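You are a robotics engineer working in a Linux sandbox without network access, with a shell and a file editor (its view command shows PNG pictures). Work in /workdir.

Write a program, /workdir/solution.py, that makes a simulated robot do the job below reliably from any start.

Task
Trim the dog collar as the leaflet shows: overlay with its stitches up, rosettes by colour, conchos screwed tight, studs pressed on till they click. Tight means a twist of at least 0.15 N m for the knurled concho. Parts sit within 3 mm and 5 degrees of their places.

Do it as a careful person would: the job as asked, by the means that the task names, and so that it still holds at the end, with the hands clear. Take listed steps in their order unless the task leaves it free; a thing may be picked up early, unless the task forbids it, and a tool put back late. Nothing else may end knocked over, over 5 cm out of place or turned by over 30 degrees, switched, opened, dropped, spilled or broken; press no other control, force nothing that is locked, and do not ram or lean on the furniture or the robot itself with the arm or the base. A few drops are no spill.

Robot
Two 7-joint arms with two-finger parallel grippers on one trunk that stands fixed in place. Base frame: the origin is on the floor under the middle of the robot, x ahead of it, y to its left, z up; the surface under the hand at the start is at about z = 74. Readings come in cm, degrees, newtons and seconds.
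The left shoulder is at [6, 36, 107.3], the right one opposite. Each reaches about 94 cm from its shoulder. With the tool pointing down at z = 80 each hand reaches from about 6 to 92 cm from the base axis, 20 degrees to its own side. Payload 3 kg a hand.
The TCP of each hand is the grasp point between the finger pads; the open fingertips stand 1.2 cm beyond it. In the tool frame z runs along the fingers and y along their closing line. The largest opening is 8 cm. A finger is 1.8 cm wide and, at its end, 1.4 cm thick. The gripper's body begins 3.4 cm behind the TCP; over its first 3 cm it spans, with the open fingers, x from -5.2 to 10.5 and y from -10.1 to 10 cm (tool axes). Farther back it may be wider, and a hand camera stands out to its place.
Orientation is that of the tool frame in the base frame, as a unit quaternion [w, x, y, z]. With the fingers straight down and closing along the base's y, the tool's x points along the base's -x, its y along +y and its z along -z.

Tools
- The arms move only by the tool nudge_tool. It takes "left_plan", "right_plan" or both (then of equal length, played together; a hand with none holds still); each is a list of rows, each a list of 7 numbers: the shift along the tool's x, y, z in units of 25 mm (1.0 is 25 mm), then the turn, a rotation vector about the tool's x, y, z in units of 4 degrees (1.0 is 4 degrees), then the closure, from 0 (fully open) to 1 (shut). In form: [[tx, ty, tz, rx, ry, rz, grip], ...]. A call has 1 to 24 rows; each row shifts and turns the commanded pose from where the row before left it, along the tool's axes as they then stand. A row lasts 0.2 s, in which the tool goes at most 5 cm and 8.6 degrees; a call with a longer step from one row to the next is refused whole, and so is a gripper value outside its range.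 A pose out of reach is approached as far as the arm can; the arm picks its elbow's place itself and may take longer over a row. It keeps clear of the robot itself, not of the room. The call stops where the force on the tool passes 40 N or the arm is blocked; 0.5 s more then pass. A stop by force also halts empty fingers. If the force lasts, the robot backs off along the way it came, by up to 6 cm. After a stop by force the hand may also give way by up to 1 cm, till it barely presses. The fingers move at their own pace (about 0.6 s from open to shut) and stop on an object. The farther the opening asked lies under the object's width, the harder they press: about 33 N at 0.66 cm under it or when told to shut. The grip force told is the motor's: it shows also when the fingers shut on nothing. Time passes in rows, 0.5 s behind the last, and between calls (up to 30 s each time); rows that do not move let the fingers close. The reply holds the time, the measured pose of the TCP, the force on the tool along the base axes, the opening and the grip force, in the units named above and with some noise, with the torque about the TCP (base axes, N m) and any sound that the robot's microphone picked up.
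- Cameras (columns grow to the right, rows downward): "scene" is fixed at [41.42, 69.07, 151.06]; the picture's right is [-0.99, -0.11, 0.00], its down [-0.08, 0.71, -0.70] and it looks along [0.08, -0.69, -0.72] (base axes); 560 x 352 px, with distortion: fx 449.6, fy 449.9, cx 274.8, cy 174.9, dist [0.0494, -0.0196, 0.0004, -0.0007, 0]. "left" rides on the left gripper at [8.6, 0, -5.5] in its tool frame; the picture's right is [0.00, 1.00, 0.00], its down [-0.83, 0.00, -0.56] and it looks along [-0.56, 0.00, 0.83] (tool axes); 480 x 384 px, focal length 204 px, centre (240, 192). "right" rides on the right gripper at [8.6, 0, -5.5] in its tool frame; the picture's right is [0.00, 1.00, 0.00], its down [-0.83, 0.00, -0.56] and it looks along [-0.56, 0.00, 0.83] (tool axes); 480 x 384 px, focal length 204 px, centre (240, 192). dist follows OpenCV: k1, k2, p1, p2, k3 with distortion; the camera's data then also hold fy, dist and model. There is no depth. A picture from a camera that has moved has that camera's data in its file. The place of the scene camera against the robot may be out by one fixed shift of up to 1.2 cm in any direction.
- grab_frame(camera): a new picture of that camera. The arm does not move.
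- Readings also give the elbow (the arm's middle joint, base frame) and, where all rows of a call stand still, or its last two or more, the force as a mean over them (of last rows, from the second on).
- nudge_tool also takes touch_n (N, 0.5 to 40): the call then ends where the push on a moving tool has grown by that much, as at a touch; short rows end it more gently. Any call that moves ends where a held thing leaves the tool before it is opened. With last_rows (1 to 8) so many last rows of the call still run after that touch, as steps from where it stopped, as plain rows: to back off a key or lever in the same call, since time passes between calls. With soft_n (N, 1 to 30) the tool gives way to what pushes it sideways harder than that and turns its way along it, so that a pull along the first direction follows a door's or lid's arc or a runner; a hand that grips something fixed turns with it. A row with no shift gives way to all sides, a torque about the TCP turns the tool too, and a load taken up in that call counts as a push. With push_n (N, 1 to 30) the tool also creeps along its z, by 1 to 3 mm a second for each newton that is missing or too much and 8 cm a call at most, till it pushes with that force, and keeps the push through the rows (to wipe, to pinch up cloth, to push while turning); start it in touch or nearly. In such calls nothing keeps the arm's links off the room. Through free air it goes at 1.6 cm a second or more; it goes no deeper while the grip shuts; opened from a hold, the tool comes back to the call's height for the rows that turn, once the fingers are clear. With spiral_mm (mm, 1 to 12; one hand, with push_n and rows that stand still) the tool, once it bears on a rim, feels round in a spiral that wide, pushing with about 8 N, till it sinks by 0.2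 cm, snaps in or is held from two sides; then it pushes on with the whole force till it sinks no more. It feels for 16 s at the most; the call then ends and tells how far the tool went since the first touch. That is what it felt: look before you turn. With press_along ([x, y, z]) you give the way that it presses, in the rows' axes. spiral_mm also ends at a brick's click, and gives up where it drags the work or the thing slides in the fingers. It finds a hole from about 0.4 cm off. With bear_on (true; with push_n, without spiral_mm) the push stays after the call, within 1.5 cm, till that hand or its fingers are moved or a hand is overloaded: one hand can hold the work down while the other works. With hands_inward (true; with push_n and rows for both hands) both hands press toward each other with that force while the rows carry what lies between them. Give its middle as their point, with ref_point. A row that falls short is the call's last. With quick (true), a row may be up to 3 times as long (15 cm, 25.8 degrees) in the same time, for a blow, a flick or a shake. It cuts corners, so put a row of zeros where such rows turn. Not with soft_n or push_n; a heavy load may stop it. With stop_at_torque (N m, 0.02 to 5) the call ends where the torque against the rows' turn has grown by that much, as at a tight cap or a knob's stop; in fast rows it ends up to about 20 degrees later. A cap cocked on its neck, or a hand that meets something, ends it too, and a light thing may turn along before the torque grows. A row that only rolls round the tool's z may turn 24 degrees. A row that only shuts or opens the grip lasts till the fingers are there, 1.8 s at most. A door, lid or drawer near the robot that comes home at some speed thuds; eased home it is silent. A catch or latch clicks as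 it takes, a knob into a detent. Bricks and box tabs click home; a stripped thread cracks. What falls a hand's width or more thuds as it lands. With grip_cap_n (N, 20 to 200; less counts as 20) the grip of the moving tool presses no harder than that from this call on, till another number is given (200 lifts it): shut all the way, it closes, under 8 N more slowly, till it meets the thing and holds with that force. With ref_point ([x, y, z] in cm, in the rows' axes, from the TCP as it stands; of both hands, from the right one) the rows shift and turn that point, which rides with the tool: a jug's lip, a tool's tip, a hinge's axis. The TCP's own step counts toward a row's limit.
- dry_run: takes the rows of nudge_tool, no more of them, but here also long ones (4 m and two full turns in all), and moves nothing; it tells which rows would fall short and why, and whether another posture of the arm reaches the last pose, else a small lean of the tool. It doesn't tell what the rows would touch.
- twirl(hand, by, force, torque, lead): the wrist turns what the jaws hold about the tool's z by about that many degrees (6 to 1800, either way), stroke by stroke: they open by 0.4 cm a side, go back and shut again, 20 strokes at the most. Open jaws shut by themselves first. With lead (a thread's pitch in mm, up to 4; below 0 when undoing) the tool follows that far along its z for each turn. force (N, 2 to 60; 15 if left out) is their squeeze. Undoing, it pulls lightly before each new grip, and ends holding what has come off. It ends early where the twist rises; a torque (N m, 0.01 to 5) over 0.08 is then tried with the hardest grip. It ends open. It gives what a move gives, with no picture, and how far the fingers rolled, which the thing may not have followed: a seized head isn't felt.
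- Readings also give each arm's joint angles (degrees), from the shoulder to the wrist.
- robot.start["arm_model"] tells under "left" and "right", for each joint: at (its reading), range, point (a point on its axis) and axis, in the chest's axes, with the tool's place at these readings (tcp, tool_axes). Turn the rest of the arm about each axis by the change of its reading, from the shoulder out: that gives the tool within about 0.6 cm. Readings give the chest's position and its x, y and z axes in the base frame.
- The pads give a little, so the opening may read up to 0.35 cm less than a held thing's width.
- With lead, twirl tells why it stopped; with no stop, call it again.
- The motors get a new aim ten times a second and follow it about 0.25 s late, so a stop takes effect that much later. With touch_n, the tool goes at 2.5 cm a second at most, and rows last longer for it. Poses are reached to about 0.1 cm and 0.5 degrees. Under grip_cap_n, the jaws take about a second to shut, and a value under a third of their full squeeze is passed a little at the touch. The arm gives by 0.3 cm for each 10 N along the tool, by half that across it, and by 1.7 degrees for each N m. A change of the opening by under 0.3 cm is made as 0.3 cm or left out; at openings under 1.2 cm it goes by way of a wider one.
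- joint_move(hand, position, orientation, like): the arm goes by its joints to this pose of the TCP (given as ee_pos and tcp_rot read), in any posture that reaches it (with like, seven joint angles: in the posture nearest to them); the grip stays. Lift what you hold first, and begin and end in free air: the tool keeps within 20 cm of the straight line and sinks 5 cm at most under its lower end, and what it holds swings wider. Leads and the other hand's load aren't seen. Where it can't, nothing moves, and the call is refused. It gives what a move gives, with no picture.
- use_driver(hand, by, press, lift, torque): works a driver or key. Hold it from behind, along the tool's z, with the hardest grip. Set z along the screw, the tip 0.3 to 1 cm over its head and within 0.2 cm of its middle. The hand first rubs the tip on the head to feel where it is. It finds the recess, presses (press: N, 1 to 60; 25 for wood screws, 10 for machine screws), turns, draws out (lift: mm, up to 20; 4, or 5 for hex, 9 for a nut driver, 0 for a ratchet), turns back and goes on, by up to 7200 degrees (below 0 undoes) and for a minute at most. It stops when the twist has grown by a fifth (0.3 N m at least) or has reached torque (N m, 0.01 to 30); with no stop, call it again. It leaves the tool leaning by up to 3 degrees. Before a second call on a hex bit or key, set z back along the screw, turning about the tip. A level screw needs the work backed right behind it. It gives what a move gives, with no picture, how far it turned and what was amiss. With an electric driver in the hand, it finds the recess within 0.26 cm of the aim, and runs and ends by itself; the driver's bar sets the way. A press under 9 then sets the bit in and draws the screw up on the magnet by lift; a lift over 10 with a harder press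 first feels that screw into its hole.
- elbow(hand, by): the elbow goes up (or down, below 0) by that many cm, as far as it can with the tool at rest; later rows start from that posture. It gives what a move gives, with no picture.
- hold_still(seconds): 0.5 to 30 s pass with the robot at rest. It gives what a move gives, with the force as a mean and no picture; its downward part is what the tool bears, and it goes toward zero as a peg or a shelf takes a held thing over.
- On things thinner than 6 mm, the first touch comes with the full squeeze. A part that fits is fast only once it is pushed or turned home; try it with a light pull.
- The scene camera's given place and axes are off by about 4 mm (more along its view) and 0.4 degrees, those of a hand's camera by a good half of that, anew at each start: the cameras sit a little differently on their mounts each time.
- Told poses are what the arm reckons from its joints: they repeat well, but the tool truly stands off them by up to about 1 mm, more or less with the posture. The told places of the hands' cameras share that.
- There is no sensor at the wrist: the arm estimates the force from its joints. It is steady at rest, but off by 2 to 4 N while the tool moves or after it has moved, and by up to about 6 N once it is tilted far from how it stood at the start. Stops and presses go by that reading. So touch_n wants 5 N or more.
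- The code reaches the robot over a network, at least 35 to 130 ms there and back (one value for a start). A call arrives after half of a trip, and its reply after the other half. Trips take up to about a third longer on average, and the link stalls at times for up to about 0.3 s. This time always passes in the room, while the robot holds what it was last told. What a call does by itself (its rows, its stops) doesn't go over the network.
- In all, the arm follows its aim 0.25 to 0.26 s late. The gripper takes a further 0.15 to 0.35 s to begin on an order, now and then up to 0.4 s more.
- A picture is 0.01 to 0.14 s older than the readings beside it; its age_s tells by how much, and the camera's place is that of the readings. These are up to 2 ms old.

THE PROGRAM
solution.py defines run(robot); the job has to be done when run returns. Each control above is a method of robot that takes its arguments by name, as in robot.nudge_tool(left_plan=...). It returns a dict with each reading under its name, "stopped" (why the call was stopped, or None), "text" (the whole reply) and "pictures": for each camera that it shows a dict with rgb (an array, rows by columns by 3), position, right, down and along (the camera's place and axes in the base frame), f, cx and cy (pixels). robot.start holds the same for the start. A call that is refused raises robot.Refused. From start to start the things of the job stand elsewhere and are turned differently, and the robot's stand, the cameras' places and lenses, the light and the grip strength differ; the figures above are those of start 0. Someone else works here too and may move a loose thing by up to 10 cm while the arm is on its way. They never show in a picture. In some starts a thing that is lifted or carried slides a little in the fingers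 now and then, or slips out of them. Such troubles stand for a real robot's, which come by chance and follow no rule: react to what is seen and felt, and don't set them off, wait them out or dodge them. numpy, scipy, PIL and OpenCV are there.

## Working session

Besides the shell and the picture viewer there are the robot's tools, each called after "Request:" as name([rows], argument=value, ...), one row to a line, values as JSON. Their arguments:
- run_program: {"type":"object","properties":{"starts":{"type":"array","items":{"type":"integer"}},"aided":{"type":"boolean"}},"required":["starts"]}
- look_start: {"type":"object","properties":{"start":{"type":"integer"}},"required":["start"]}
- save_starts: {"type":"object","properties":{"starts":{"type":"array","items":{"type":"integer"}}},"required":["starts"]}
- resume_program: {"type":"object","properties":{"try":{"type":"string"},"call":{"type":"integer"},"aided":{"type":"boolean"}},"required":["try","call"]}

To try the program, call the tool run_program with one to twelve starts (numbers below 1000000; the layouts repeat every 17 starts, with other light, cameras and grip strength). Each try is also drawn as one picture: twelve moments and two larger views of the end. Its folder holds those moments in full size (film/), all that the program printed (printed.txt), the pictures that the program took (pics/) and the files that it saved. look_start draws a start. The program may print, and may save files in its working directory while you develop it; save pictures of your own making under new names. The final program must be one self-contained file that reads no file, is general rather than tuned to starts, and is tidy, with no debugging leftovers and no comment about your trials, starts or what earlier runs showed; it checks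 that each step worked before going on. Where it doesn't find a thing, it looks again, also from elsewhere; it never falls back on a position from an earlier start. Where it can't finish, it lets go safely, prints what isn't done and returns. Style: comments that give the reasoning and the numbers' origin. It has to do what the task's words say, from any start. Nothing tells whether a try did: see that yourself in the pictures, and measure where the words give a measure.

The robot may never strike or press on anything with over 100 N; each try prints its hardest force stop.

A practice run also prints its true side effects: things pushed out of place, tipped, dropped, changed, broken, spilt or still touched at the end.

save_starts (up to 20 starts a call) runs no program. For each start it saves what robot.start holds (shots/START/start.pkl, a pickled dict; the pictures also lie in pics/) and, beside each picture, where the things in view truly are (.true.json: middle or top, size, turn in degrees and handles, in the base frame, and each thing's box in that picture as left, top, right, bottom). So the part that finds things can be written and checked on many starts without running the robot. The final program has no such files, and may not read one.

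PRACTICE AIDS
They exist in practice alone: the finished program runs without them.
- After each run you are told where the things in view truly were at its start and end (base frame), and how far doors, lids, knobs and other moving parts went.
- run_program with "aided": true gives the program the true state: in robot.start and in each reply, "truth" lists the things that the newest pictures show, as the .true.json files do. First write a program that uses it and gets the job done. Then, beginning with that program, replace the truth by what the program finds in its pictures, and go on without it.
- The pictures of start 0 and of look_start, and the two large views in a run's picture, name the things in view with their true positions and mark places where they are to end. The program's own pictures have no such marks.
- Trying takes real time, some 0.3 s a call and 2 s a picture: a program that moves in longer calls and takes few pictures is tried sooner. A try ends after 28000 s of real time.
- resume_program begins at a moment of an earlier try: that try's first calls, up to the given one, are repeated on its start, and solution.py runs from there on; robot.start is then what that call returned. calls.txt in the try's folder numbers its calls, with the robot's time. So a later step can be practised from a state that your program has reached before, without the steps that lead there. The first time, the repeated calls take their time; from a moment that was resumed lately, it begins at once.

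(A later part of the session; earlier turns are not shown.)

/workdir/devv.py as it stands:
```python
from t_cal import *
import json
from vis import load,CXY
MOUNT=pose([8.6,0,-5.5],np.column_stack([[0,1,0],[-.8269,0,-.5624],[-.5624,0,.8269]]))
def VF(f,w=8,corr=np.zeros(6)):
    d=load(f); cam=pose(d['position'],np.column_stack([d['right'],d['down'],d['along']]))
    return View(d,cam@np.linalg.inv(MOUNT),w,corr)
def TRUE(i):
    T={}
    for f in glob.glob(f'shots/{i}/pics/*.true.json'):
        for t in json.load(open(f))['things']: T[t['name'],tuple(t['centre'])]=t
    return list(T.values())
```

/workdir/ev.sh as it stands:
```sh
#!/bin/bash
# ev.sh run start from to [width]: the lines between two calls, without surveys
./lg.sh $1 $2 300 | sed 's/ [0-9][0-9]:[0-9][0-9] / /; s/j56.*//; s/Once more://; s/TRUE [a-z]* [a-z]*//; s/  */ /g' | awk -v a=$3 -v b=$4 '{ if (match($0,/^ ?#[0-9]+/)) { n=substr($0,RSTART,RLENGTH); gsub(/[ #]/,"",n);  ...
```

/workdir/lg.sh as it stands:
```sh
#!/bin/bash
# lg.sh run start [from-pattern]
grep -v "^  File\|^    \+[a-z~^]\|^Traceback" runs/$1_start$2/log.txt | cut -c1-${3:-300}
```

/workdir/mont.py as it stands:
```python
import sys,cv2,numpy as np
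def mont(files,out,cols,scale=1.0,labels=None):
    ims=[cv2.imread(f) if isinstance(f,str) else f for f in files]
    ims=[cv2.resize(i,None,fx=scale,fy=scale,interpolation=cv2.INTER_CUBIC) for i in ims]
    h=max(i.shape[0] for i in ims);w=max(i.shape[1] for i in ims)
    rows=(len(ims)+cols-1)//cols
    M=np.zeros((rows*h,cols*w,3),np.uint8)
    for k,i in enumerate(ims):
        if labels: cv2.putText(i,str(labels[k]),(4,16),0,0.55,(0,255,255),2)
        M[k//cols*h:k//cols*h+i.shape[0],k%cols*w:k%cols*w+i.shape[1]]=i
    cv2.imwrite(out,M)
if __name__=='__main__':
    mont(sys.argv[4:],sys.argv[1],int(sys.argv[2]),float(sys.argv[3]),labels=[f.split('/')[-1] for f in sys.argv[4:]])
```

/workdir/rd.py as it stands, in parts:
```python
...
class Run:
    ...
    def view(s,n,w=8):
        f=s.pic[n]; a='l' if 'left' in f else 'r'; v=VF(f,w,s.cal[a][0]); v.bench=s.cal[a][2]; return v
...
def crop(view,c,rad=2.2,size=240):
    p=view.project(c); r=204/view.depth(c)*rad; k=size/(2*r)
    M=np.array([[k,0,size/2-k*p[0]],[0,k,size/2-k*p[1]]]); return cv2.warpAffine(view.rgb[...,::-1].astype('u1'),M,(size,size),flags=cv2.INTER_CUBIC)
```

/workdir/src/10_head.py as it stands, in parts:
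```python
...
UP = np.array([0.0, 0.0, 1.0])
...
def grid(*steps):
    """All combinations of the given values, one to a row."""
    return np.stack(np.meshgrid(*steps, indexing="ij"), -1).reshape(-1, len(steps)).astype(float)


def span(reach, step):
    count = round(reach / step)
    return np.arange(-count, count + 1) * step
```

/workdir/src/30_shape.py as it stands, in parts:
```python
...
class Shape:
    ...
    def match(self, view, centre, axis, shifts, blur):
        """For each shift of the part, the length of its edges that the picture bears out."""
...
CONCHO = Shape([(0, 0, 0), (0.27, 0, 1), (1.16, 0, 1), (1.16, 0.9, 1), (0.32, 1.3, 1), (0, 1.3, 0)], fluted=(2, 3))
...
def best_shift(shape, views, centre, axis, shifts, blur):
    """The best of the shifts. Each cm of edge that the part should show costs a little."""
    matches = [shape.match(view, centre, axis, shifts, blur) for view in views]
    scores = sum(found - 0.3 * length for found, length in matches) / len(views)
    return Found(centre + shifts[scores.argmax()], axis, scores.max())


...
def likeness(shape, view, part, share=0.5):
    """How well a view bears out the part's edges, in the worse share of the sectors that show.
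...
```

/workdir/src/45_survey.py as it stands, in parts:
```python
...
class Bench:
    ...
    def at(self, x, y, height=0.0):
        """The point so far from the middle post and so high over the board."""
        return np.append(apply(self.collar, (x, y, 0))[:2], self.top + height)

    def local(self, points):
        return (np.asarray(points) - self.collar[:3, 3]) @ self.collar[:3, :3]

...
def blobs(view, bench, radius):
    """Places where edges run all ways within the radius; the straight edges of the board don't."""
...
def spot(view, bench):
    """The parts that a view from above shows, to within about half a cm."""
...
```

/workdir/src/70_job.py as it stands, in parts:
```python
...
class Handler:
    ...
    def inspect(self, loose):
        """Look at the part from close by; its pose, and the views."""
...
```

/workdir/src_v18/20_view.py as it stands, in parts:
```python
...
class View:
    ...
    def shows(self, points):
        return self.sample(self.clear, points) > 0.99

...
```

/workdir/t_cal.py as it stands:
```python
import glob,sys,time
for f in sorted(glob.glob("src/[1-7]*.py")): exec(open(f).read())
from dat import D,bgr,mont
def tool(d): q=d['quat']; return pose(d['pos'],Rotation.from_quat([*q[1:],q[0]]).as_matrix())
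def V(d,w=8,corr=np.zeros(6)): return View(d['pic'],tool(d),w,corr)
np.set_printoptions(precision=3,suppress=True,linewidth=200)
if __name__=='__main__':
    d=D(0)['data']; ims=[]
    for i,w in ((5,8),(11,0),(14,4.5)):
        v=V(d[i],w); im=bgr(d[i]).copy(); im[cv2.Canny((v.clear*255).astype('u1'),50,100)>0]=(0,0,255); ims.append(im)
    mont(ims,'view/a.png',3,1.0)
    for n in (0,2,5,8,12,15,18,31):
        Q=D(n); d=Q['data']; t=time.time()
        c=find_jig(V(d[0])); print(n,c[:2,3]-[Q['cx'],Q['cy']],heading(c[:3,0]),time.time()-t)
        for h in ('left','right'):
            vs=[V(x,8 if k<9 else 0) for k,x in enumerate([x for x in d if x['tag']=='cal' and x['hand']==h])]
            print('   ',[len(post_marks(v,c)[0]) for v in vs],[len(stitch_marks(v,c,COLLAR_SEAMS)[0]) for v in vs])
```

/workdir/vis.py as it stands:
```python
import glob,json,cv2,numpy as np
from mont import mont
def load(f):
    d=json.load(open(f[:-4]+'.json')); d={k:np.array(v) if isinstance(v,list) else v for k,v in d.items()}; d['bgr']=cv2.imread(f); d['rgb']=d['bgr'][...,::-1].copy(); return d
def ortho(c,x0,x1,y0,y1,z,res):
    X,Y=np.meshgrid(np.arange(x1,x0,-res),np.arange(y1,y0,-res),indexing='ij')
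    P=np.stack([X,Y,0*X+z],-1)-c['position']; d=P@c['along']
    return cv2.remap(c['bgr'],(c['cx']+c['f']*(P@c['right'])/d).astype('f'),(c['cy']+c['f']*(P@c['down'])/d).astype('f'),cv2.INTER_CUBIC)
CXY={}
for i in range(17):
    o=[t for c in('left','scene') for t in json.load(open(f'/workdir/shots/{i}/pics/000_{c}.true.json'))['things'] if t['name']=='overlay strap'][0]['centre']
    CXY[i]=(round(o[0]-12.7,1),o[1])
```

```bash
cd /workdir && ./ev.sh 019 24 1560 1800 260 ZZZZ | head -60; tail -30 runs/019_start24/printed.txt | cut -c1-200
```

```text
#1586 t1863 l inspect stud [46.17 10.66 76.01] tilt 0 hd 0 [0.58 0.68 0.58 0.2 0.69 0.57] d=[ 0.13 0.04 -0.01] tilt 90 yaw -113.0
#1598 t1879 l pick [-0.03 -0. 0.7 ] [ 0. -0. -1.] yaw -90 pitch 0 w 1.25 41.5 
DROP stud at 0.2 -11.0 35
 induced drop.
#1610 t1895 l loose stu(0,-10)0.7 stu(5,-5)0.3
#1618 t1903 l sat -3 -0.24 [0.53] d=[ 0.1 -0.9 0.04] tilt 90 yaw -106.0
 the stud doesn't click.
#1637 t1925 l loose stu(5,-5)0.3 stu(12,-11)0.2
#1651 t1940 l sat -3 None [0.4, 0.32, 0.34] d=[ 0.1 -0.9 0.04] tilt 90 yaw -106.0
#1654 t1943 l loose stu(5,-6)0.3 stu(12,-11)0.2
#1657 t1947 l loose stu(5,-5)0.3 con(-17,35)0.2 stu(12,-11)0.2
#1660 t1952 l loose stu(5,-5)0.4 con(-17,35)0.2
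#1679 t1975 l inspect stud [62.34 1.14 76.01] tilt 0 hd 0 [0.82 0.65 0.75 0.65 0.59 0.52] d=[-0.04 0.16 -0.01] tilt 90 yaw -153.0
#1691 t1992 l pick [-0.03 -0. 0.72] [ 0. 0. -1.] yaw -165 pitch 0 w 1.2 42.0 
DROP stud at 0.6 -8.7 0
 induced drop.
#1702 t2007 l loose stu(-1,-8)0.5 stu(12,-11)0.3 con(-17,35)0.2
#1716 t2022 l sat -3 None [0.36, 0.29, 0.29] d=[ 0.1 -0.9 0.04] tilt 90 yaw -106.0
 no loose stud lies where one was seen.
#1740 t2049 l loose stu(-1,-8)0.4 con(-17,35)0.2
#1754 t2064 l sat -3 None [0.39, 0.27, 0.33] d=[ 0.1 -0.9 0.04] tilt 90 yaw -106.0
#1757 t2066 l loose stu(-1,-8)0.6 con(-17,35)0.2
#1760 t2070 l loose stu(-1,-8)0.5 stu(12,11)0.2 con(-17,35)0.2
#1763 t2074 l loose stu(0,-9)0.4 stu(12,-11)0.2 con(-17,35)0.2
#1766 t2079 l loose stu(0,-9)0.4 stu(12,-11)0.2
#1769 t2085 l loose stu(0,-9)0.4 stu(12,-11)0.2
#1772 t2090 l loose stu(-1,-8)0.5 stu(12,-11)0.2
#1775 t2095 l loose stu(-1,-8)0.5 stu(12,-11)0.2
 the left arm fell short.
#1781 t2102 l loose stu(0,-8)0.6
#1795 t2117 l sat -3 None [0.39, 0.2, 0.36] d=[ 0.1 -0.9 0.04] tilt 90 yaw -106.0
#1798 t2119 l loose stu(0,-8)0.5
2306.6
```

```bash
cd /workdir && cat dev_log.py | head -80; grep -n "^177[0-9]\b" runs/019_start24/calls.txt | cut -c1-300; grep -a "^#177[0-9]\|^#178[01]" runs/019_start24/log.txt | cut -c1-300
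```

```text
# ======== dev only ========
import sys, time
np.set_printoptions(precision=2, suppress=True, linewidth=200)
def devlog():
    sys.stdout = open("log.txt", "w", buffering=1)
def tell(arm, tag):
    L = arm.reply
    extra = [l for l in L['text'].split('\n') if not l.split(':')[0] in L and not l.startswith(('left_', 'right_', 'chest', 'truth'))]
    print('t%.0f' % L['t'], arm.name[0], tag, arm.reading('ee_pos'), 'F', arm.reading('force'), 'w', arm.reading('grip_width'), arm.reading('grasp_force'), 'stop', L['stopped'], L.get('heard', ''), extra or '')
1770:1770 2088.8 s nudge_tool
1771:1771 2090.3 s nudge_tool
1772:1772 2090.4 s grab_frame
1773:1773 2093.9 s nudge_tool
1774:1774 2094.7 s nudge_tool
1775:1775 2094.8 s grab_frame
1776:1776 2098.1 s nudge_tool
1777:1777 2098.9 s nudge_tool
1778:1778 2100.0 s nudge_tool
1779:1779 2100.8 s nudge_tool
#1772 t2090 35:15 l loose stu(-1,-8)0.5 stu(12,-11)0.2
#1775 t2095 35:21 l loose stu(-1,-8)0.5 stu(12,-11)0.2
#1781 t2102 35:30 l loose stu(0,-8)0.6
```

```bash
cd /workdir && tail -n +81 dev_log.py; cat dev_tail.py; python3 - <<'E'
from rd import *
R=Run('019_start24')
cs=[c for c in R.pic if 1716<c<1741]; print(cs)
b=R.view(cs[0]).bench
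ims=[crop(R.view(c),b.at(-0.3,-9,1.2),3.5,300) for c in cs]
mont(ims,4) if 'mont' in globals() else None
E
tail -5 rd.py; grep -n "def mont" -A8 devv.py
```

```text
def _wrap(cls, name, after=None):
    f = getattr(cls, name)
    def g(self, *a, **k):
        r = f(self, *a, **k)
        after(self, r, a, k)
        return r
    setattr(cls, name, g)
TRUTH = {}
def _near(p, word=''):
    c = [t for t in TRUTH.get('last', []) if word in t['name']]
    if not c: return ''
    t = min(c, key=lambda t: np.linalg.norm(np.array(t['centre']) - p)); return f"TRUE {t['name'][:8]} d={np.array(t['centre']) - p} tilt {t['tilt']} yaw {t['yaw']}"
class Spy:
    def __init__(s, r): s.r = r; s.start = r.start; s.Refused = r.Refused; s.n = 0
    def __getattr__(s, k):
        def f(**kw):
            s.n += 1; rep = getattr(s.r, k)(**kw)
            if k == 'grab_frame':
                TRUTH['last'] = rep.get('truth', []); TRUTH['pic'] = s.n
            if k in ('twirl', 'joint_move') or rep.get('heard') or 'spiral_mm' in kw or (k != 'dry_run' and rep.get('stopped') and 'as much as was asked' not in rep['stopped']):
                h = kw.get('hand') or ('left' if 'left_plan' in kw else 'right')
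                extra = [l for l in rep['text'].split('\n') if not l.startswith(('left', 'right', 'chest', 'truth', 't:'))]
                if k == 'twirl': extra.append(rep.get('fingers rolled', 'NOKEY'))
                print(f"   #{s.n} {k} t{rep['t']:.0f}", rep[h + '_ee_pos'], 'F', rep[h + '_force'], 'w', rep[h + '_grip_width'], extra)
            return rep
        return f
def _p(job, *a): print(f"#{job.robot.n} t{job.arm.reply['t']:.0f} {time.strftime('%M:%S')} {job.arm.name[0]}", *a)
_wrap(Job, 'calibrate', lambda j, r, a, k: _p(j, 'cal', a[0].correction, 'mid %.2f' % a[0].middle, a[0].bench.collar[:3, 3], 'yaw %.2f' % heading(a[0].bench.collar[:3, 0])))
_wrap(Job, 'read_colours', lambda j, r, a, k: _p(j, 'colours', j.colours))
_wrap(Job, 'survey', lambda j, r, a, k: _p(j, 'loose', ' '.join('%s(%d,%d)%.1f' % (p.kind[:3], *j.arm.bench.local(p.centre)[:2].round(), p.likeness) for p in j.loose)))
_wrap(Job, 'inspect', lambda j, r, a, k: _p(j, 'inspect', a[0].kind, r[0].centre, 'tilt %.0f hd %.0f' % (angle_between(r[0].axis, UP), heading(r[0].axis)), np.array([likeness(KINDS[a[0].kind].shape, v, r[0]) for v in r[1]]), _near(r[0].centre)))
def _gr(arm, r, a, k):
    _p(JOB[0], 'pick', arm.held.centre, arm.held.axis, 'yaw %.0f pitch %.0f' % (arm.yaw_of(arm.tool), np.degrees(np.arcsin(arm.tool[2, 0]))), 'w', arm.held_width, arm.reading('grasp_force'), 'j56', arm.reading('joint angles')[4:6])
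JOB = []
_wrap(Arm, 'grasp', _gr)
_wrap(Job, 'put_down', lambda j, r, a, k: _p(j, 'put_down', j.loose[-1].centre, 'pitch %.0f' % np.degrees(np.arcsin(j.arm.tool[2, 0])), 'j56', j.arm.reading('joint angles')[4:6]))
_wrap(Job, 'see_collar', lambda j, r, a, k: j.arm.held and TRUTH.update(held=(j.arm.bench.local(j.collar[:3, 3]), _near(apply(j.arm.tool, j.arm.held.centre)))))
_wrap(Job, 'thread_on', lambda j, r, a, k: _p(j, 'thread', r, 'sunk %.2f of %.2f' % (a[0][2, 3] - j.arm.tool[2, 3], a[1]), 'col', *TRUTH.get('held', [])))
LIK = []
_lik = likeness
def likeness(*a, **k):
    r = _lik(*a, **k); LIK.append(round(float(r), 2)); return r
_gu = Job.gap_under
def _gu2(self, *a):
    LIK.clear(); return _gu(self, *a)
Job.gap_under = _gu2
_wrap(Job, 'gap_under', lambda j, r, a, k: _p(j, 'sat', a[1], r and '%.2f' % r, LIK, _near(j.post(a[1], MOUNTS[a[0]].seat + a[0].height / 2))))
_wrap(Job, 'mount_overlay', lambda j, r, a, k: _p(j, 'overlay', _near(j.post(0, 0.15), 'overlay')))
def work(job):
    job.prepare(); job.lay_overlay(); job.set_rosettes(); job.screw_conchos(); job.press_studs()
def run(robot):
    import traceback
    devlog()
    job = Job(Spy(robot)); JOB.append(job)
    try: work(job); print('ALL DONE')
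    except Exception: print(traceback.format_exc())
    job.withdraw()
    print(job.arm.reply['t'], file=sys.__stdout__)
[1719, 1722, 1725, 1728, 1732, 1735, 1740]
            m=re.match(r'#(\d+) .* inspect (.*?) \[(.*?)\] tilt (\S+) hd (\S+) .* d=\[(.*?)\] tilt (\S+) yaw (\S+)',l)
            if m: yield dict(n=int(m[1]),kind=m[2],found=nums(m[3]),tilt=float(m[4]),hd=float(m[5]),true=nums(m[3])+nums(m[6]),ttilt=float(m[7]),tyaw=float(m[8]))
def crop(view,c,rad=2.2,size=240):
    p=view.project(c); r=204/view.depth(c)*rad; k=size/(2*r)
    M=np.array([[k,0,size/2-k*p[0]],[0,k,size/2-k*p[1]]]); return cv2.warpAffine(view.rgb[...,::-1].astype('u1'),M,(size,size),flags=cv2.INTER_CUBIC)Traceback (most recent call last):
  File "<stdin>", line 6, in <module>
TypeError: mont() missing 1 required positional argument: 'cols'
```

```bash
cd /workdir && grep -n "def mont" -A8 *.py | head -20; python3 - <<'E'
from rd import *
R=Run('019_start24')
cs=[c for c in R.pic if 1716<c<1741]; print(cs)
b=R.view(cs[0]).bench
ims=[crop(R.view(c),b.at(-0.3,-9,1.2),3.5,300) for c in cs]
import inspect; print(inspect.signature(mont))
ims+= [ims[0]*0]*(8-len(ims))
cv2.imwrite('view/a.png',np.vstack([np.hstack(ims[:4]),np.hstack(ims[4:])]))
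E
```

```text
mont.py:2:def mont(files,out,cols,scale=1.0,labels=None):
mont.py-3-    ims=[cv2.imread(f) if isinstance(f,str) else f for f in files]
mont.py-4-    ims=[cv2.resize(i,None,fx=scale,fy=scale,interpolation=cv2.INTER_CUBIC) for i in ims]
mont.py-5-    h=max(i.shape[0] for i in ims);w=max(i.shape[1] for i in ims)
mont.py-6-    rows=(len(ims)+cols-1)//cols
mont.py-7-    M=np.zeros((rows*h,cols*w,3),np.uint8)
mont.py-8-    for k,i in enumerate(ims):
mont.py-9-        if labels: cv2.putText(i,str(labels[k]),(4,16),0,0.55,(0,255,255),2)
mont.py-10-        M[k//cols*h:k//cols*h+i.shape[0],k%cols*w:k%cols*w+i.shape[1]]=i
[1719, 1722, 1725, 1728, 1732, 1735, 1740]
(files, out, cols, scale=1.0, labels=None)
```

View /workdir/view/a.png

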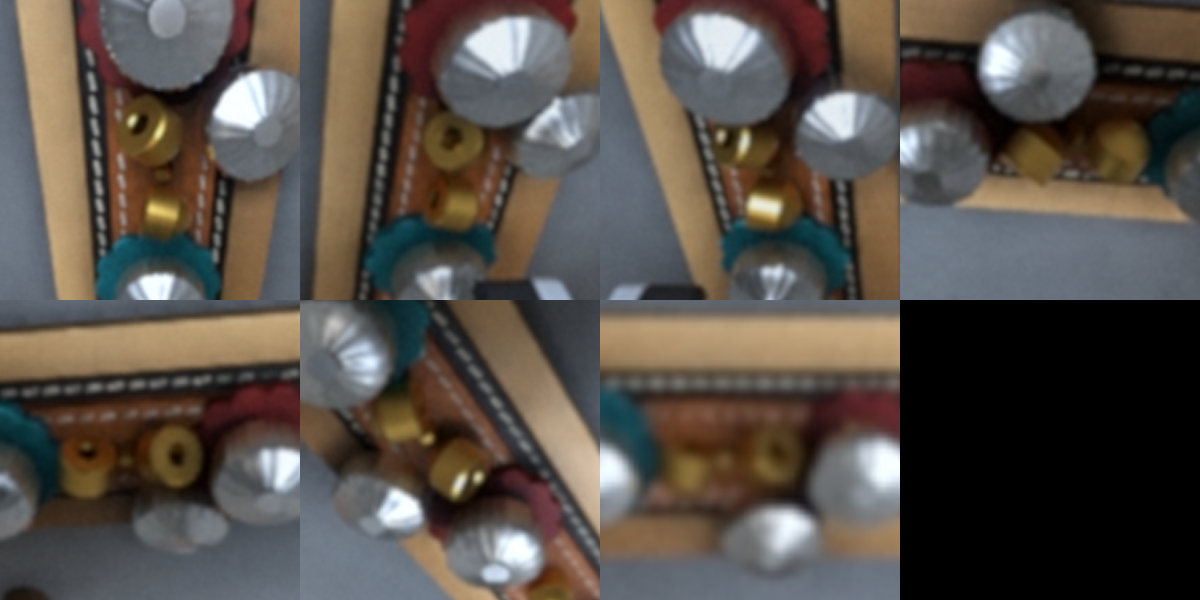

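```bash
cd /workdir && ./ev.sh 019 24 800 1100 200 ZZZZ | head -70
```

```text
#805 t912 l loose stu(-13,-13)0.7 stu(-7,-4)0.7 stu(-6,-18)0.7 stu(-7,-13)0.6 con(0,18)0.4 con(11,-11)0.2 stu(-18,-23)0.7 stu(-19,-6)0.7
#808 t917 l loose stu(-19,-6)0.6 stu(-7,-13)0.5 stu(-7,-4)0.4 stu(-13,-13)0.7 stu(-6,-18)0.7 con(11,-11)0.2 stu(-18,-23)0.7
#811 t920 l loose stu(-19,-6)0.7 stu(-13,-13)0.6 stu(-18,-23)0.6 stu(-7,-13)0.5 stu(-6,-18)0.5 stu(-7,-5)0.4 con(11,-11)0.2
#814 t924 l loose stu(-7,-13)0.8 stu(-6,-4)0.7 stu(-6,-18)0.7 stu(12,-11)0.2 stu(-19,-6)0.7 stu(-13,-13)0.6 stu(-18,-23)0.6
#817 t929 l loose stu(-6,-4)0.5 stu(-7,-13)0.8 stu(-6,-18)0.7 stu(12,-11)0.2 stu(-19,-6)0.7 stu(-13,-13)0.6 stu(-18,-23)0.6
#820 t936 l loose stu(-19,-6)0.6 stu(-7,-5)0.5 stu(-7,-13)0.5 stu(-18,-24)0.4 stu(-6,-19)0.4 stu(-13,-13)0.4 stu(12,-11)0.2
#823 t941 l loose stu(-13,-13)0.7 stu(-6,-19)0.5 stu(-7,-13)0.5 stu(-18,-23)0.5 stu(-19,-5)0.5 stu(-7,-4)0.5 stu(12,-11)0.2
#826 t945 l loose stu(-13,-13)0.7 stu(-6,-19)0.5 stu(-7,-13)0.5 stu(-18,-23)0.5 stu(-19,-5)0.5 stu(-7,-4)0.5 stu(12,-11)0.2
#829 t950 l loose stu(-7,-13)0.9 stu(-6,-4)0.8 stu(-6,-19)0.7 stu(-13,-13)0.7 stu(-18,-23)0.5 stu(-19,-5)0.5
 no concho is to be found.
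#834 t954 l loose stu(-13,-13)0.8 stu(-7,-13)0.7 stu(-6,-19)0.7 stu(-6,-4)0.7 stu(-18,-23)0.5 stu(-19,-5)0.5
#837 t960 l loose stu(-19,-6)0.5 stu(-7,-4)0.5 stu(-7,-13)0.5 stu(12,11)0.2 con(-17,35)0.2 stu(-13,-13)0.8 stu(-6,-19)0.7 stu(-18,-23)0.5
#840 t964 l loose stu(-13,-13)0.7 stu(-18,-23)0.6 stu(-19,-6)0.6 stu(-6,-18)0.6 stu(-7,-13)0.6 stu(-7,-4)0.5 stu(12,11)0.2 con(-17,35)0.2
#843 t968 l loose stu(-7,-13)0.8 stu(-6,-4)0.8 stu(-6,-18)0.7 stu(11,-11)0.3 stu(-13,-13)0.7 stu(-18,-23)0.6 stu(-19,-6)0.6 con(-17,35)0.2
#846 t972 l loose stu(-7,-3)0.5 con(2,12)0.4 stu(-7,-13)0.8 stu(-6,-18)0.7 stu(11,-11)0.3 stu(-13,-13)0.7 stu(-18,-23)0.6 stu(-19,-6)0.6
#849 t977 l loose stu(-19,-6)0.6 stu(-7,-13)0.5 stu(-18,-24)0.4 stu(-6,-4)0.4 stu(-6,-19)0.4 stu(-13,-13)0.4 con(2,12)0.4 stu(11,-11)0.3
#852 t982 l loose stu(-13,-13)0.6 stu(-19,-5)0.5 stu(-6,-18)0.5 stu(-7,-13)0.5 stu(-7,-4)0.5 stu(-18,-23)0.5 stu(11,-11)0.3
#855 t987 l loose stu(-13,-13)0.6 stu(-19,-5)0.5 stu(-6,-18)0.5 stu(-7,-13)0.5 stu(-7,-4)0.5 stu(-18,-23)0.5 stu(11,-11)0.3
#858 t991 l loose stu(-6,-5)0.8 stu(-7,-13)0.7 stu(-6,-19)0.7 stu(-13,-13)0.6 stu(-19,-5)0.5 stu(-18,-23)0.5
 no concho is to be found.
#863 t996 l loose stu(-13,-13)0.8 stu(-6,-19)0.7 stu(-7,-4)0.7 stu(-7,-13)0.6 stu(-19,-5)0.5 stu(-18,-23)0.5
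#866 t1000 l loose stu(-19,-5)0.5 stu(-7,-13)0.4 stu(-7,-4)0.4 con(-17,35)0.2 stu(-13,-13)0.8 stu(-6,-19)0.7 stu(-18,-23)0.5
#869 t1006 l loose stu(-19,-6)0.6 stu(-18,-23)0.6 stu(-13,-13)0.6 stu(-6,-19)0.6 stu(-7,-13)0.6 stu(-7,-4)0.5 con(-17,35)0.2
#872 t1009 l loose stu(-7,-13)0.8 stu(-6,-4)0.7 stu(-6,-18)0.7 stu(11,-11)0.3 stu(-19,-6)0.6 stu(-18,-23)0.6 stu(-13,-13)0.6 con(-17,35)0.2
#875 t1013 l loose stu(-6,-4)0.5 con(2,12)0.4 stu(-7,-13)0.8 stu(-6,-18)0.7 stu(11,-11)0.3 stu(-19,-6)0.6 stu(-18,-23)0.6 stu(-13,-13)0.6
#878 t1018 l loose stu(-19,-6)0.7 stu(-7,-13)0.5 stu(-6,-19)0.5 stu(-7,-5)0.5 stu(-18,-24)0.4 stu(-13,-13)0.4 con(2,12)0.4 stu(11,-11)0.3
#881 t1023 l loose stu(-13,-13)0.6 stu(-6,-4)0.5 stu(-7,-13)0.5 stu(-6,-18)0.5 stu(-19,-5)0.5 stu(-18,-23)0.5 stu(11,-11)0.3
#884 t1027 l loose stu(-13,-13)0.6 stu(-6,-4)0.5 stu(-7,-13)0.5 stu(-6,-18)0.5 stu(-19,-5)0.5 stu(-18,-23)0.5 stu(11,-11)0.3
#887 t1031 l loose stu(-7,-13)0.8 stu(-6,-4)0.8 stu(-6,-19)0.7 stu(-13,-13)0.6 stu(-19,-5)0.5 stu(-18,-23)0.5
 no concho is to be found.
#892 t1036 l loose stu(-13,-13)0.8 stu(-6,-4)0.7 stu(-6,-19)0.6 stu(-7,-13)0.6 stu(-19,-5)0.5 stu(-18,-23)0.5
#895 t1040 l loose stu(-19,-5)0.5 stu(-7,-12)0.5 stu(-7,-4)0.5 con(-17,35)0.2 stu(-13,-13)0.8 stu(-6,-19)0.6 stu(-18,-23)0.5
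#898 t1046 l loose stu(-18,-23)0.7 stu(-19,-6)0.7 stu(-13,-13)0.6 stu(-6,-19)0.5 stu(-7,-13)0.5 stu(-7,-4)0.5 con(-17,35)0.2
#901 t1049 l loose stu(-7,-13)0.8 stu(-6,-4)0.7 stu(-6,-18)0.7 stu(11,-11)0.2 stu(-18,-23)0.7 stu(-19,-6)0.7 stu(-13,-13)0.6 con(-17,35)0.2
#904 t1054 l loose stu(-6,-4)0.5 stu(-7,-13)0.8 stu(-6,-18)0.7 stu(11,-11)0.2 stu(-18,-23)0.7 stu(-19,-6)0.7 stu(-13,-13)0.6
#907 t1060 l loose stu(-19,-6)0.6 stu(-7,-13)0.5 stu(-18,-24)0.4 stu(-13,-13)0.4 stu(-6,-19)0.4 stu(-7,-5)0.4 stu(11,-11)0.2
#910 t1066 l loose stu(-13,-13)0.6 stu(-6,-18)0.6 stu(-19,-5)0.5 stu(-7,-4)0.5 stu(-18,-23)0.5 stu(-7,-13)0.5 stu(11,-11)0.2
#913 t1070 l loose stu(-13,-13)0.6 stu(-6,-18)0.6 stu(-19,-5)0.5 stu(-7,-4)0.5 stu(-18,-23)0.5 stu(-7,-13)0.5 stu(11,-11)0.2
#916 t1074 l loose stu(-7,-13)0.8 stu(-6,-4)0.7 stu(-6,-19)0.7 stu(-13,-13)0.6 stu(-19,-5)0.5 stu(-18,-23)0.5
 no concho is to be found.
#921 t1079 l loose stu(-13,-13)0.8 stu(-7,-13)0.7 stu(-6,-4)0.7 stu(-6,-19)0.7 stu(-19,-5)0.5 stu(-18,-23)0.5
#924 t1084 l loose stu(-19,-5)0.6 stu(-7,-13)0.5 stu(-7,-4)0.4 stu(12,11)0.2 stu(-13,-13)0.8 stu(-6,-19)0.7 stu(-18,-23)0.5
#927 t1089 l loose stu(-13,-13)0.7 stu(-19,-6)0.6 stu(-18,-23)0.6 stu(-7,-13)0.6 stu(-6,-18)0.5 stu(-7,-4)0.5 stu(12,11)0.2
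#930 t1092 l loose stu(-7,-13)0.8 stu(-6,-18)0.7 stu(-6,-4)0.7 stu(-13,-13)0.7 stu(-19,-6)0.6 stu(-18,-23)0.6
#933 t1096 l loose stu(-6,-4)0.5 con(2,12)0.4 stu(-7,-13)0.8 stu(-6,-18)0.7 stu(-13,-13)0.7 stu(-19,-6)0.6 stu(-18,-23)0.6
#936 t1101 l loose stu(-19,-6)0.6 stu(-7,-13)0.6 stu(-18,-24)0.5 stu(-6,-19)0.4 stu(-6,-4)0.4 stu(-13,-13)0.4 con(2,12)0.4
#939 t1106 l loose stu(-13,-13)0.6 stu(-6,-19)0.6 stu(-7,-13)0.5 stu(-19,-5)0.5 stu(-7,-4)0.4 stu(-18,-24)0.3
#942 t1111 l loose stu(-13,-13)0.6 stu(-6,-19)0.6 stu(-7,-13)0.5 stu(-19,-5)0.5 stu(-7,-4)0.4 stu(-18,-24)0.3
#945 t1115 l loose stu(-7,-13)0.9 stu(-6,-5)0.8 stu(-6,-19)0.6 stu(-13,-13)0.6 stu(-19,-5)0.5 stu(-18,-24)0.3
 no concho is to be found.
#950 t1120 l loose stu(-13,-13)0.8 stu(-7,-13)0.7 stu(-6,-4)0.7 stu(-6,-19)0.6 stu(-19,-5)0.5 stu(-18,-24)0.3
#953 t1124 l loose stu(-19,-5)0.5 stu(-7,-4)0.5 stu(-7,-13)0.5 stu(-13,-13)0.8 stu(-6,-19)0.6 stu(-18,-24)0.3
#956 t1129 l loose stu(-13,-13)0.6 stu(-19,-6)0.6 stu(-18,-23)0.6 stu(-6,-18)0.5 stu(-7,-4)0.5 stu(-7,-13)0.4
#959 t1133 l loose stu(-7,-13)0.8 stu(-6,-4)0.7 stu(-6,-18)0.7 stu(11,-11)0.2 stu(-13,-13)0.6 stu(-19,-6)0.6 stu(-18,-23)0.6
#962 t1138 l loose stu(-7,-4)0.5 con(2,13)0.4 stu(-7,-13)0.8 stu(-6,-18)0.7 stu(11,-11)0.2 stu(-13,-13)0.6 stu(-19,-6)0.6 stu(-18,-23)0.6
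#965 t1144 l loose stu(-19,-6)0.6 stu(-7,-13)0.5 stu(-18,-24)0.5 stu(-6,-19)0.5 stu(-13,-13)0.4 stu(-6,-4)0.4 con(2,13)0.4 stu(11,-11)0.2
#968 t1149 l loose stu(-6,-18)0.5 stu(-19,-6)0.5 stu(-13,-13)0.5 stu(-7,-13)0.5 stu(-6,-4)0.5 stu(-18,-24)0.3 stu(11,-11)0.2
#971 t1154 l loose stu(-6,-18)0.5 stu(-19,-6)0.5 stu(-13,-13)0.5 stu(-7,-13)0.5 stu(-6,-4)0.5 stu(-18,-24)0.3 stu(11,-11)0.2
#974 t1159 l loose stu(-6,-4)0.8 stu(-7,-13)0.7 stu(-6,-19)0.7 stu(-19,-6)0.5 stu(-13,-13)0.5 stu(-18,-24)0.3
 no concho is to be found.
Stuck no concho is to be found ('concho', 4)
#985 t1170 l inspect stud [50.57 2.28 76.01] tilt 0 hd 0 [1.23 1.02 0.97] d=[ 0.03 0.02 -0.01] tilt 0 yaw -97.0
#996 t1182 l pick [-0.05 0. 0.74] [ 0. 0. -1.] yaw -90 pitch 0 w 1.17 42.0 
#1005 t1192 l thread True sunk 0.40 of 0.40 col [-0.02 -0.1 -0. ] d=[ 0.04 -0. -0.02] tilt 1 yaw -99.0
#1011 t1196 l sat 5 0.10 [0.69] d=[0.05 0. 0.14] tilt 0 yaw -99.0
#1029 t1214 l inspect stud [49.97 -6.53 76.01] tilt 0 hd 0 [1.22 0.99 0.91] d=[ 0.03 0.03 -0.01] tilt 0 yaw 90.0
#1040 t1225 l pick [0.04 0. 0.72] [ 0. 0. -1.] yaw -90 pitch 0 w 1.2 42.0 
DROP stud at 0.0 9.6 0
 induced drop.
#1051 t1240 l loose stu(-12,-13)0.8 stu(0,9)0.6 stu(-6,-19)0.7 stu(-19,-6)0.5 stu(-18,-24)0.3
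```

```bash
cd /workdir && ./ev.sh 019 25 500 3000 150 | grep -v "thread\| sat \|spiral" | head -120
```

```text
#504 t550 r pick [ 0.01 -0. 0.74] [-0.01 -0. -1. ] yaw 90 pitch -0 w 2.26 42.4 
#528 t572 r inspect concho [40.68 -2.14 76.05] tilt 0 hd 0 [1.26 0.49 0.55] d=[0.02 0.14 0.05] tilt 0 yaw 58.0
#539 t583 r pick [-0.04 -0. 0.75] [ 0. -0. -1.] yaw 90 pitch 0 w 2.15 42.1 
DROP concho at 0.5 -8.4 35
 induced drop.
#574 t620 r inspect concho [43.89 8.92 76.05] tilt 0 hd 0 [1.1 0.53 0.42] d=[0.01 0.18 0.05] tilt 0 yaw -67.0
#585 t631 r pick [ 0.01 -0. 0.64] [-0. 0. -1.] yaw 90 pitch -0 w 2.15 41.9 
#609 t653 r inspect concho [49.97 12.36 76.05] tilt 0 hd 0 [1.11 0.46 0.49] d=[0.03 0.14 0.05] tilt 0 yaw 90.0
#620 t664 r pick [ 0.03 -0. 0.74] [ 0. 0. -1.] yaw 90 pitch 0 w 2.29 41.6 
DROP concho at 2.1 1.6 20
 induced drop.
#655 t700 r inspect concho [46.79 17.84 76.05] tilt 0 hd 0 [1.02 0.44 0.49] d=[0.01 0.16 0.05] tilt 0 yaw -108.0
#666 t710 r pick [-0.01 -0. 0.69] [ 0. 0. -1.] yaw 90 pitch 0 w 2.15 42.0 
 #676 nudge_tool t730 [56.9, -3.71, 78.25] F [1.5, -1.6, -0.9] w 2.15 ['the right tool went since the first touch: [-0.08, -0.14, -0.4]', 'stopped in 
#694 t748 r inspect concho [59.6 -2.26 76.5 ] tilt 0 hd 0 [1.02 0.29 0.53] d=[-0. 0.16 0. ] tilt 2 yaw 85.0
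#705 t761 r pick [ 0.43 -0. 0.68] [-0. 0. -1.] yaw 0 pitch -0 w 2.29 42.3 
 #707 nudge_tool t762 [59.93, -2.12, 81.01] F [-0.2, -1.4, -1.0] w 0.0 ['stopped in row 1 (right hand): the held thing left the tool; the commanded po
 the concho slipped out of the fingers.
#738 t796 r inspect concho [59.47 -2.33 76.5 ] tilt 0 hd 0 [1.13 0.19 0.49] d=[0.03 0.13 0. ] tilt 2 yaw 76.0
#749 t809 r pick [ 0.43 -0. 0.7 ] [-0. -0. -1.] yaw 0 pitch -0 w 2.15 41.9 
DROP concho at -0.4 8.1 0
 induced drop.
#793 t858 r inspect concho [56.1 4.66 77.1 ] tilt 17 hd 119 [0.66 0.4 0.35 0.6 0.61 0.57] d=[ 0. 0.14 -0. ] tilt 16 yaw 162.0
#806 t877 r pick [-0.21 0. 0.65] [ 0.2 0. -0.98] yaw 112 pitch 28 w 2.32 41.4 
#814 t887 r put_down [49.46 5.33 76.08] pitch 11 
#825 t896 r inspect concho [49.42 5.34 76.05] tilt 0 hd 0 [1.15 0.48 0.4 ] d=[-0.02 0.16 0.05] tilt 0 yaw 160.0
#836 t907 r pick [ 0.05 -0. 0.67] [-0. -0. -1.] yaw 90 pitch -0 w 2.15 42.1 
#870 t941 r inspect concho [ 58.62 -13.09 76.76] tilt 16 hd 3 [0.71 0.54 0.53 0.61 0.35 0.45] d=[-0.02 0.19 0.04] tilt 16 yaw 69.0
#877 t961 r raked [ 1.62 -9.47 0.91] -> [ 3.62 -9.53 2.79] [-0.9, -0.6, -3.3]
 the fingers find no room at the concho.
 no loose concho lies where one was seen.
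#935 t1034 r inspect concho [ 58.88 -13.09 76.7 ] tilt 14 hd -0 [0.8 0.54 0.51 0.63 0.22 0.4 ] d=[0.02 0.19 0. ] tilt 13 yaw 68.0
#942 t1055 r raked [ 1.88 -9.47 0.84] -> [ 3.76 -9.44 2.72] [0.0, 0.0, -2.1]
 the fingers find no room at the concho.
 no concho is to be found.
 no concho is to be found.
#1030 t1176 r inspect concho [ 59.06 -13.08 76.5 ] tilt 0 hd 0 [0.67 0.19 0.21] d=[0.04 0.18 0.2 ] tilt 11 yaw 68.0
#1037 t1188 r raked [ 2.06 -9.45 0.64] -> [ 4.09 -9.47 2.73] [-2.8, -0.3, -2.5]
 the fingers find no room at the concho.
 no concho is to be found.
 no concho is to be found.
 no concho is to be found.
 no concho is to be found.
Stuck no concho is to be found ('concho', 4)
#1165 t1370 r inspect stud [ 49.98 -11.65 76. ] tilt 0 hd 0 [1.59 1.19 0.98] d=[0.02 0.15 0. ] tilt 0 yaw 90.0
#1176 t1381 r pick [ 0.02 -0. 0.83] [-0. 0. -1.] yaw 90 pitch -0 w 1.19 42.3 
#1210 t1414 r inspect stud [ 44.48 -11.69 76. ] tilt 0 hd 0 [1.56 1.17 0.98] d=[0.02 0.19 0. ] tilt 0 yaw 90.0
#1221 t1424 r pick [ 0.01 -0. 0.76] [ 0.01 -0. -1. ] yaw 90 pitch 0 w 1.19 42.2 
DROP stud at 0.5 9.8 0
 induced drop.
#1255 t1459 r inspect stud [61.73 6.29 76. ] tilt 0 hd 0 [1.5 1.07 1.1 ] d=[-0.03 0.21 0. ] tilt 0 yaw 46.0
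#1266 t1472 r pick [ 0.03 -0. 0.84] [ 0.01 0. -1. ] yaw -0 pitch 0 w 1.16 42.4 
DROP stud at -0.0 8.9 35
 induced drop.
#1311 t1524 r inspect stud [56.86 5.07 76.71] tilt 125 hd 115 [1.07 0.16 0.28 0.34 0.33 0.41] d=[0.04 0.13 0.09] tilt 126 yaw -139.0
#1324 t1542 r pick [0.1 0. 1.2] [-0.91 0. 0.41] yaw 101 pitch 12 w 1.1 42.2 
#1332 t1555 r put_down [49.53 5.36 75.86] pitch -24 
#1343 t1565 r inspect stud [ 44.49 -16.63 76. ] tilt 0 hd 0 [1.74 1.1 0.74] d=[0.01 0.13 0. ] tilt 0 yaw 90.0
#1354 t1577 r pick [0.01 0. 0.74] [-0. 0. -1.] yaw 135 pitch -0 w 1.19 42.3 
#1388 t1612 r inspect stud [ 47.19 -18.27 76. ] tilt 0 hd 0 [1.71 1.29 1.01] d=[0.01 0.17 0. ] tilt 0 yaw 11.0
#1399 t1623 r pick [0.01 0. 0.7 ] [-0. 0. -1.] yaw 120 pitch -0 w 1.13 41.6 
DROP stud at 1.1 3.8 35
 induced drop.
#1434 t1660 r inspect stud [57.99 -0.9 76.75] tilt 0 hd 0 [1.4 0.46 0.51] d=[0.01 0.2 0.05] tilt 0 yaw -22.0
#1440 t1672 r raked [1.01 2.73 0.9 ] -> [2.99 2.69 2.7 ] [-1.0, -0.8, -2.4]
 the fingers find no room at the stud.
#1469 t1703 r inspect stud [57.94 -0.91 76.75] tilt 0 hd 0 [1.33 0.51 0.53] d=[-0.04 0.21 0.05] tilt 0 yaw -22.0
#1475 t1716 r raked [0.96 2.71 0.9 ] -> [2.85 2.76 2.65] [-1.5, -1.4, -3.5]
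 the fingers find no room at the stud.
#1504 t1747 r inspect stud [61.06 -0.79 76. ] tilt 0 hd 0 [0.78 0.44 0.54] d=[-0.06 0.19 0. ] tilt 90 yaw -91.0
#1515 t1760 r pick [ 0.23 -0. 0.78] [-0.01 0. -1. ] yaw -0 pitch -0 w 1.13 41.8 
DROP stud at 0.6 2.4 35
 induced drop.
#1550 t1798 r inspect stud [57.43 -1.19 76.75] tilt 0 hd 0 [1.1 0.24 0.6 ] d=[-0.03 0.19 0.05] tilt 0 yaw 43.0
#1557 t1809 r raked [0.45 2.43 0.9 ] -> [2.52 2.48 2.63] [-1.9, -0.9, -0.5]
 the fingers find no room at the stud.
#1585 t1836 r inspect stud [ 50.08 -20.17 76. ] tilt 0 hd 0 [1.75 1.27 1.04] d=[0.02 0.17 0. ] tilt 0 yaw 87.0
#1596 t1847 r pick [ 0.02 -0. 0.75] [-0. 0. -1.] yaw 90 pitch -0 w 1.19 0.1 
#1632 t1886 l inspect stud [ 37.62 -20.04 74.67] tilt 0 hd 0 [0.94 0.83 0.65] d=[19.38 3.74 1.73] tilt 0 yaw -90.0
#1643 t1899 l pick [ 0.45 -0. 0.72] [ 0. 0. -1.] yaw -180 pitch 0 w 1.13 42.2 
DROP stud at 1.2 -3.2 0
 induced drop.
#1687 t1948 l inspect stud [61.27 -5.96 76.18] tilt 27 hd 163 [0.63 0.8 0.63 0.73 1.04 0.62] d=[-4.27 2.46 -0.18] tilt 0 yaw -90.0
#1698 t1961 l pick [0.07 0. 0.58] [ 0.46 0. -0.89] yaw -3 pitch 0 w 1.13 42.3 
#1706 t1973 l put_down [49.48 -6.58 76.43] pitch 27 
#1727 t1996 l inspect stud [48.65 -6.43 76.03] tilt 122 hd -177 [1.05 0.95 0.79 1. 0.81 0.65] d=[ 8.35 2.93 -0.03] tilt 0 yaw -90.0
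#1738 t2008 l pick [ 0.2 -0. 0.81] [ 0.82 -0. 0.57] yaw 3 pitch 0 w 1.13 42.4 
#1746 t2020 l put_down [46.48 -6.54 76.41] pitch 35 
#1767 t2043 l inspect stud [46.49 -6.4 76.15] tilt 23 hd 165 [0.64 0.88 0.58 0.83 0.91 0.63] d=[10.51 2.9 -0.15] tilt 0 yaw -90.0
#1778 t2056 l pick [ 0.14 -0. 0.82] [ 0.39 -0. -0.92] yaw -15 pitch -0 w 1.13 42.8 
#1786 t2067 l put_down [46.44 -6.55 76.27] pitch 23 
#1807 t2091 l inspect stud [46.54 -6.47 76.16] tilt 21 hd -179 [0.63 0.76 0.61 0.93 0.85 0.69] d=[10.46 2.97 -0.16] tilt 0 yaw -90.0
#1818 t2104 l pick [ 0.09 -0. 0.79] [ 0.36 0. -0.93] yaw 1 pitch -0 w 1.1 42.1 
#1826 t2115 l put_down [46.48 -6.47 76.31] pitch 21 
#1847 t2138 l inspect stud [61.2 -0.25 76.2 ] tilt 27 hd 173 [0.59 0.65 0.73 0.49 1.03 0.69] d=[ 0. -0.05 -0.2 ] tilt 90 yaw 116.0
#1858 t2151 l pick [0.09 0. 0.59] [ 0.45 0. -0.89] yaw -0 pitch -0 w 1.28 41.7 
#1866 t2162 l put_down [47.97 -0.51 76.43] pitch 27 
#1887 t2186 l inspect stud [47.67 -0.35 76.16] tilt 32 hd 39 [0.52 0.3 1.25 0.61 0.8 0.45] d=[-0.17 -0.15 -0.16] tilt 90 yaw 115.0
#1899 t2203 l pick [ 0.14 -0. 0.64] [ 0.53 -0. -0.85] yaw -141 pitch 0 w 1.13 42.0 
#1908 t2217 l put_down [46.55 -0.56 76.53] pitch 32 
 the stud won't stand upright.
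#1947 t2258 l inspect stud [46.17 -6.41 76.2 ] tilt 19 hd -172 [0.57 0.83 0.55 0.88 0.92 0.66] d=[ 1.13 5.81 -0.2 ] tilt 124 yaw -39.0
#1958 t2271 l pick [ 0.14 -0. 0.6 ] [ 0.32 0. -0.95] yaw 8 pitch -0 w 1.13 41.5 
#1966 t2282 l put_down [46.45 -6.51 76.34] pitch 19 
#1987 t2305 l inspect stud [46.28 -6.42 76.18] tilt 22 hd 165 [0.54 0.86 0.57 0.75 0.81 0.61] d=[ 1.02 5.82 -0.18] tilt 124 yaw -39.0
#1998 t2318 l pick [ 0.06 -0. 0.62] [ 0.38 0. -0.92] yaw -15 pitch 0 w 1.13 42.6 
#2006 t2330 l put_down [46.47 -6.49 76.37] pitch 22 
#2027 t2353 l inspect stud [47.29 -0.52 76. ] tilt 125 hd 5 [1.09 0.91 0.99 0.95 0.82 0.81] d=[ 0.01 -0.08 0. ] tilt 124 yaw -39.0
#2039 t2370 l pick [ 0.17 -0. 0.78] [ 0.82 -0. 0.58] yaw -175 pitch 0 w 1.13 42.0 
 #2043 nudge_tool t2376 [47.07, -0.5, 83.56] F [0.9, 0.2, 0.9] w 0.0 ['stopped in row 6 (left hand): the held thing left the tool; the commanded pose 
 the stud slipped out of the fingers.
#2081 t2417 l inspect stud [43.56 5.89 76.07] tilt 0 hd 0 [0.57 0.53 0.56 0.4 0.46 0.51] d=[ 0.14 -0.09 -0.07] tilt 90 yaw -104.0
#2093 t2432 l pick [0.03 0. 0.85] [-0. -0. -1.] yaw -90 pitch -0 w 1.13 41.9 
DROP stud at -0.7 -4.4 0
 induced drop.
#2137 t2481 l inspect stud [55.8 -6.32 77.03] tilt 19 hd 66 [0.25 0.2 0.19 0.33 0.9 0.19] d=[ 0.2 -0.08 -0.23] tilt 90 yaw -84.0
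#2150 t2502 l pick [-0.26 -0. 0.88] [ 0.62 -0. -0.78] yaw -128 pitch 20 w 1.28 42.7 
#2158 t2515 l put_down [47.96 -0.6 76.47] pitch 39 
#2179 t2538 l inspect stud [47.89 -0.68 75.77] tilt 149 hd -77 [0.74 1.21 0.69 0.39 0.61 0.3 ] d=[-0.09 0.18 0.23] tilt 90 yaw 46.0
#2191 t2554 l pick [-0.61 -0. 1.16] [-0.9 -0. 0.45] yaw -77 pitch 36 w 1.28 41.5 
```

```bash
cd /workdir && cat > t_j.py <<'E'
from rd import *
from mont import mont
ims=[]
for r,lo,hi,c in (('019_start24',800,830,(2.1,-8.5)),('019_start25',945,1060,(2.3,-9.4))):
    R=Run(r)
    sv=[int(re.match(r'#(\d+)',l)[1]) for l in R.log if re.match(r'#\d+ .* loose',l)]
    for n in [n for n in sv if lo<n<hi][:10]:
        v=R.view(n); b=v.bench; p=b.at(*c,1.3)
        if not v.shows(p): print(r,n,'hidden'); continue
        S=spot(v,b); B=blobs(v,b,CONCHO.radius)
        print(r,n,'blobs',[b.local(x)[:2].round(1).tolist() for x in B if np.linalg.norm((x-p)[:2])<4],[(s.kind[:3],b.local(s.centre)[:2].round(1).tolist(),round(float(s.likeness),2)) for s in S if np.linalg.norm((s.centre-p)[:2])<4], 'true lik %.2f'%likeness(CONCHO,v,best_shift(CONCHO,[v],p,UP,grid(span(.6,.06),span(.6,.06),[0]),.7)))
        ims.append(crop(v,p,4,200))
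mont(ims,'view/a.png',6)
E
python3 t_j.py | cut -c1-250
```

```text
Traceback (most recent call last):
  File "/workdir/t_j.py", line 9, in <module>
    if not v.shows(p): print(r,n,'hidden'); continue
           ~~~~~~~^^^
  File "<string>", line 45, in shows
  File "<string>", line 42, in sample
  File "<string>", line 39, in read
TypeError: reshape() takes exactly 1 argument (0 given)
```

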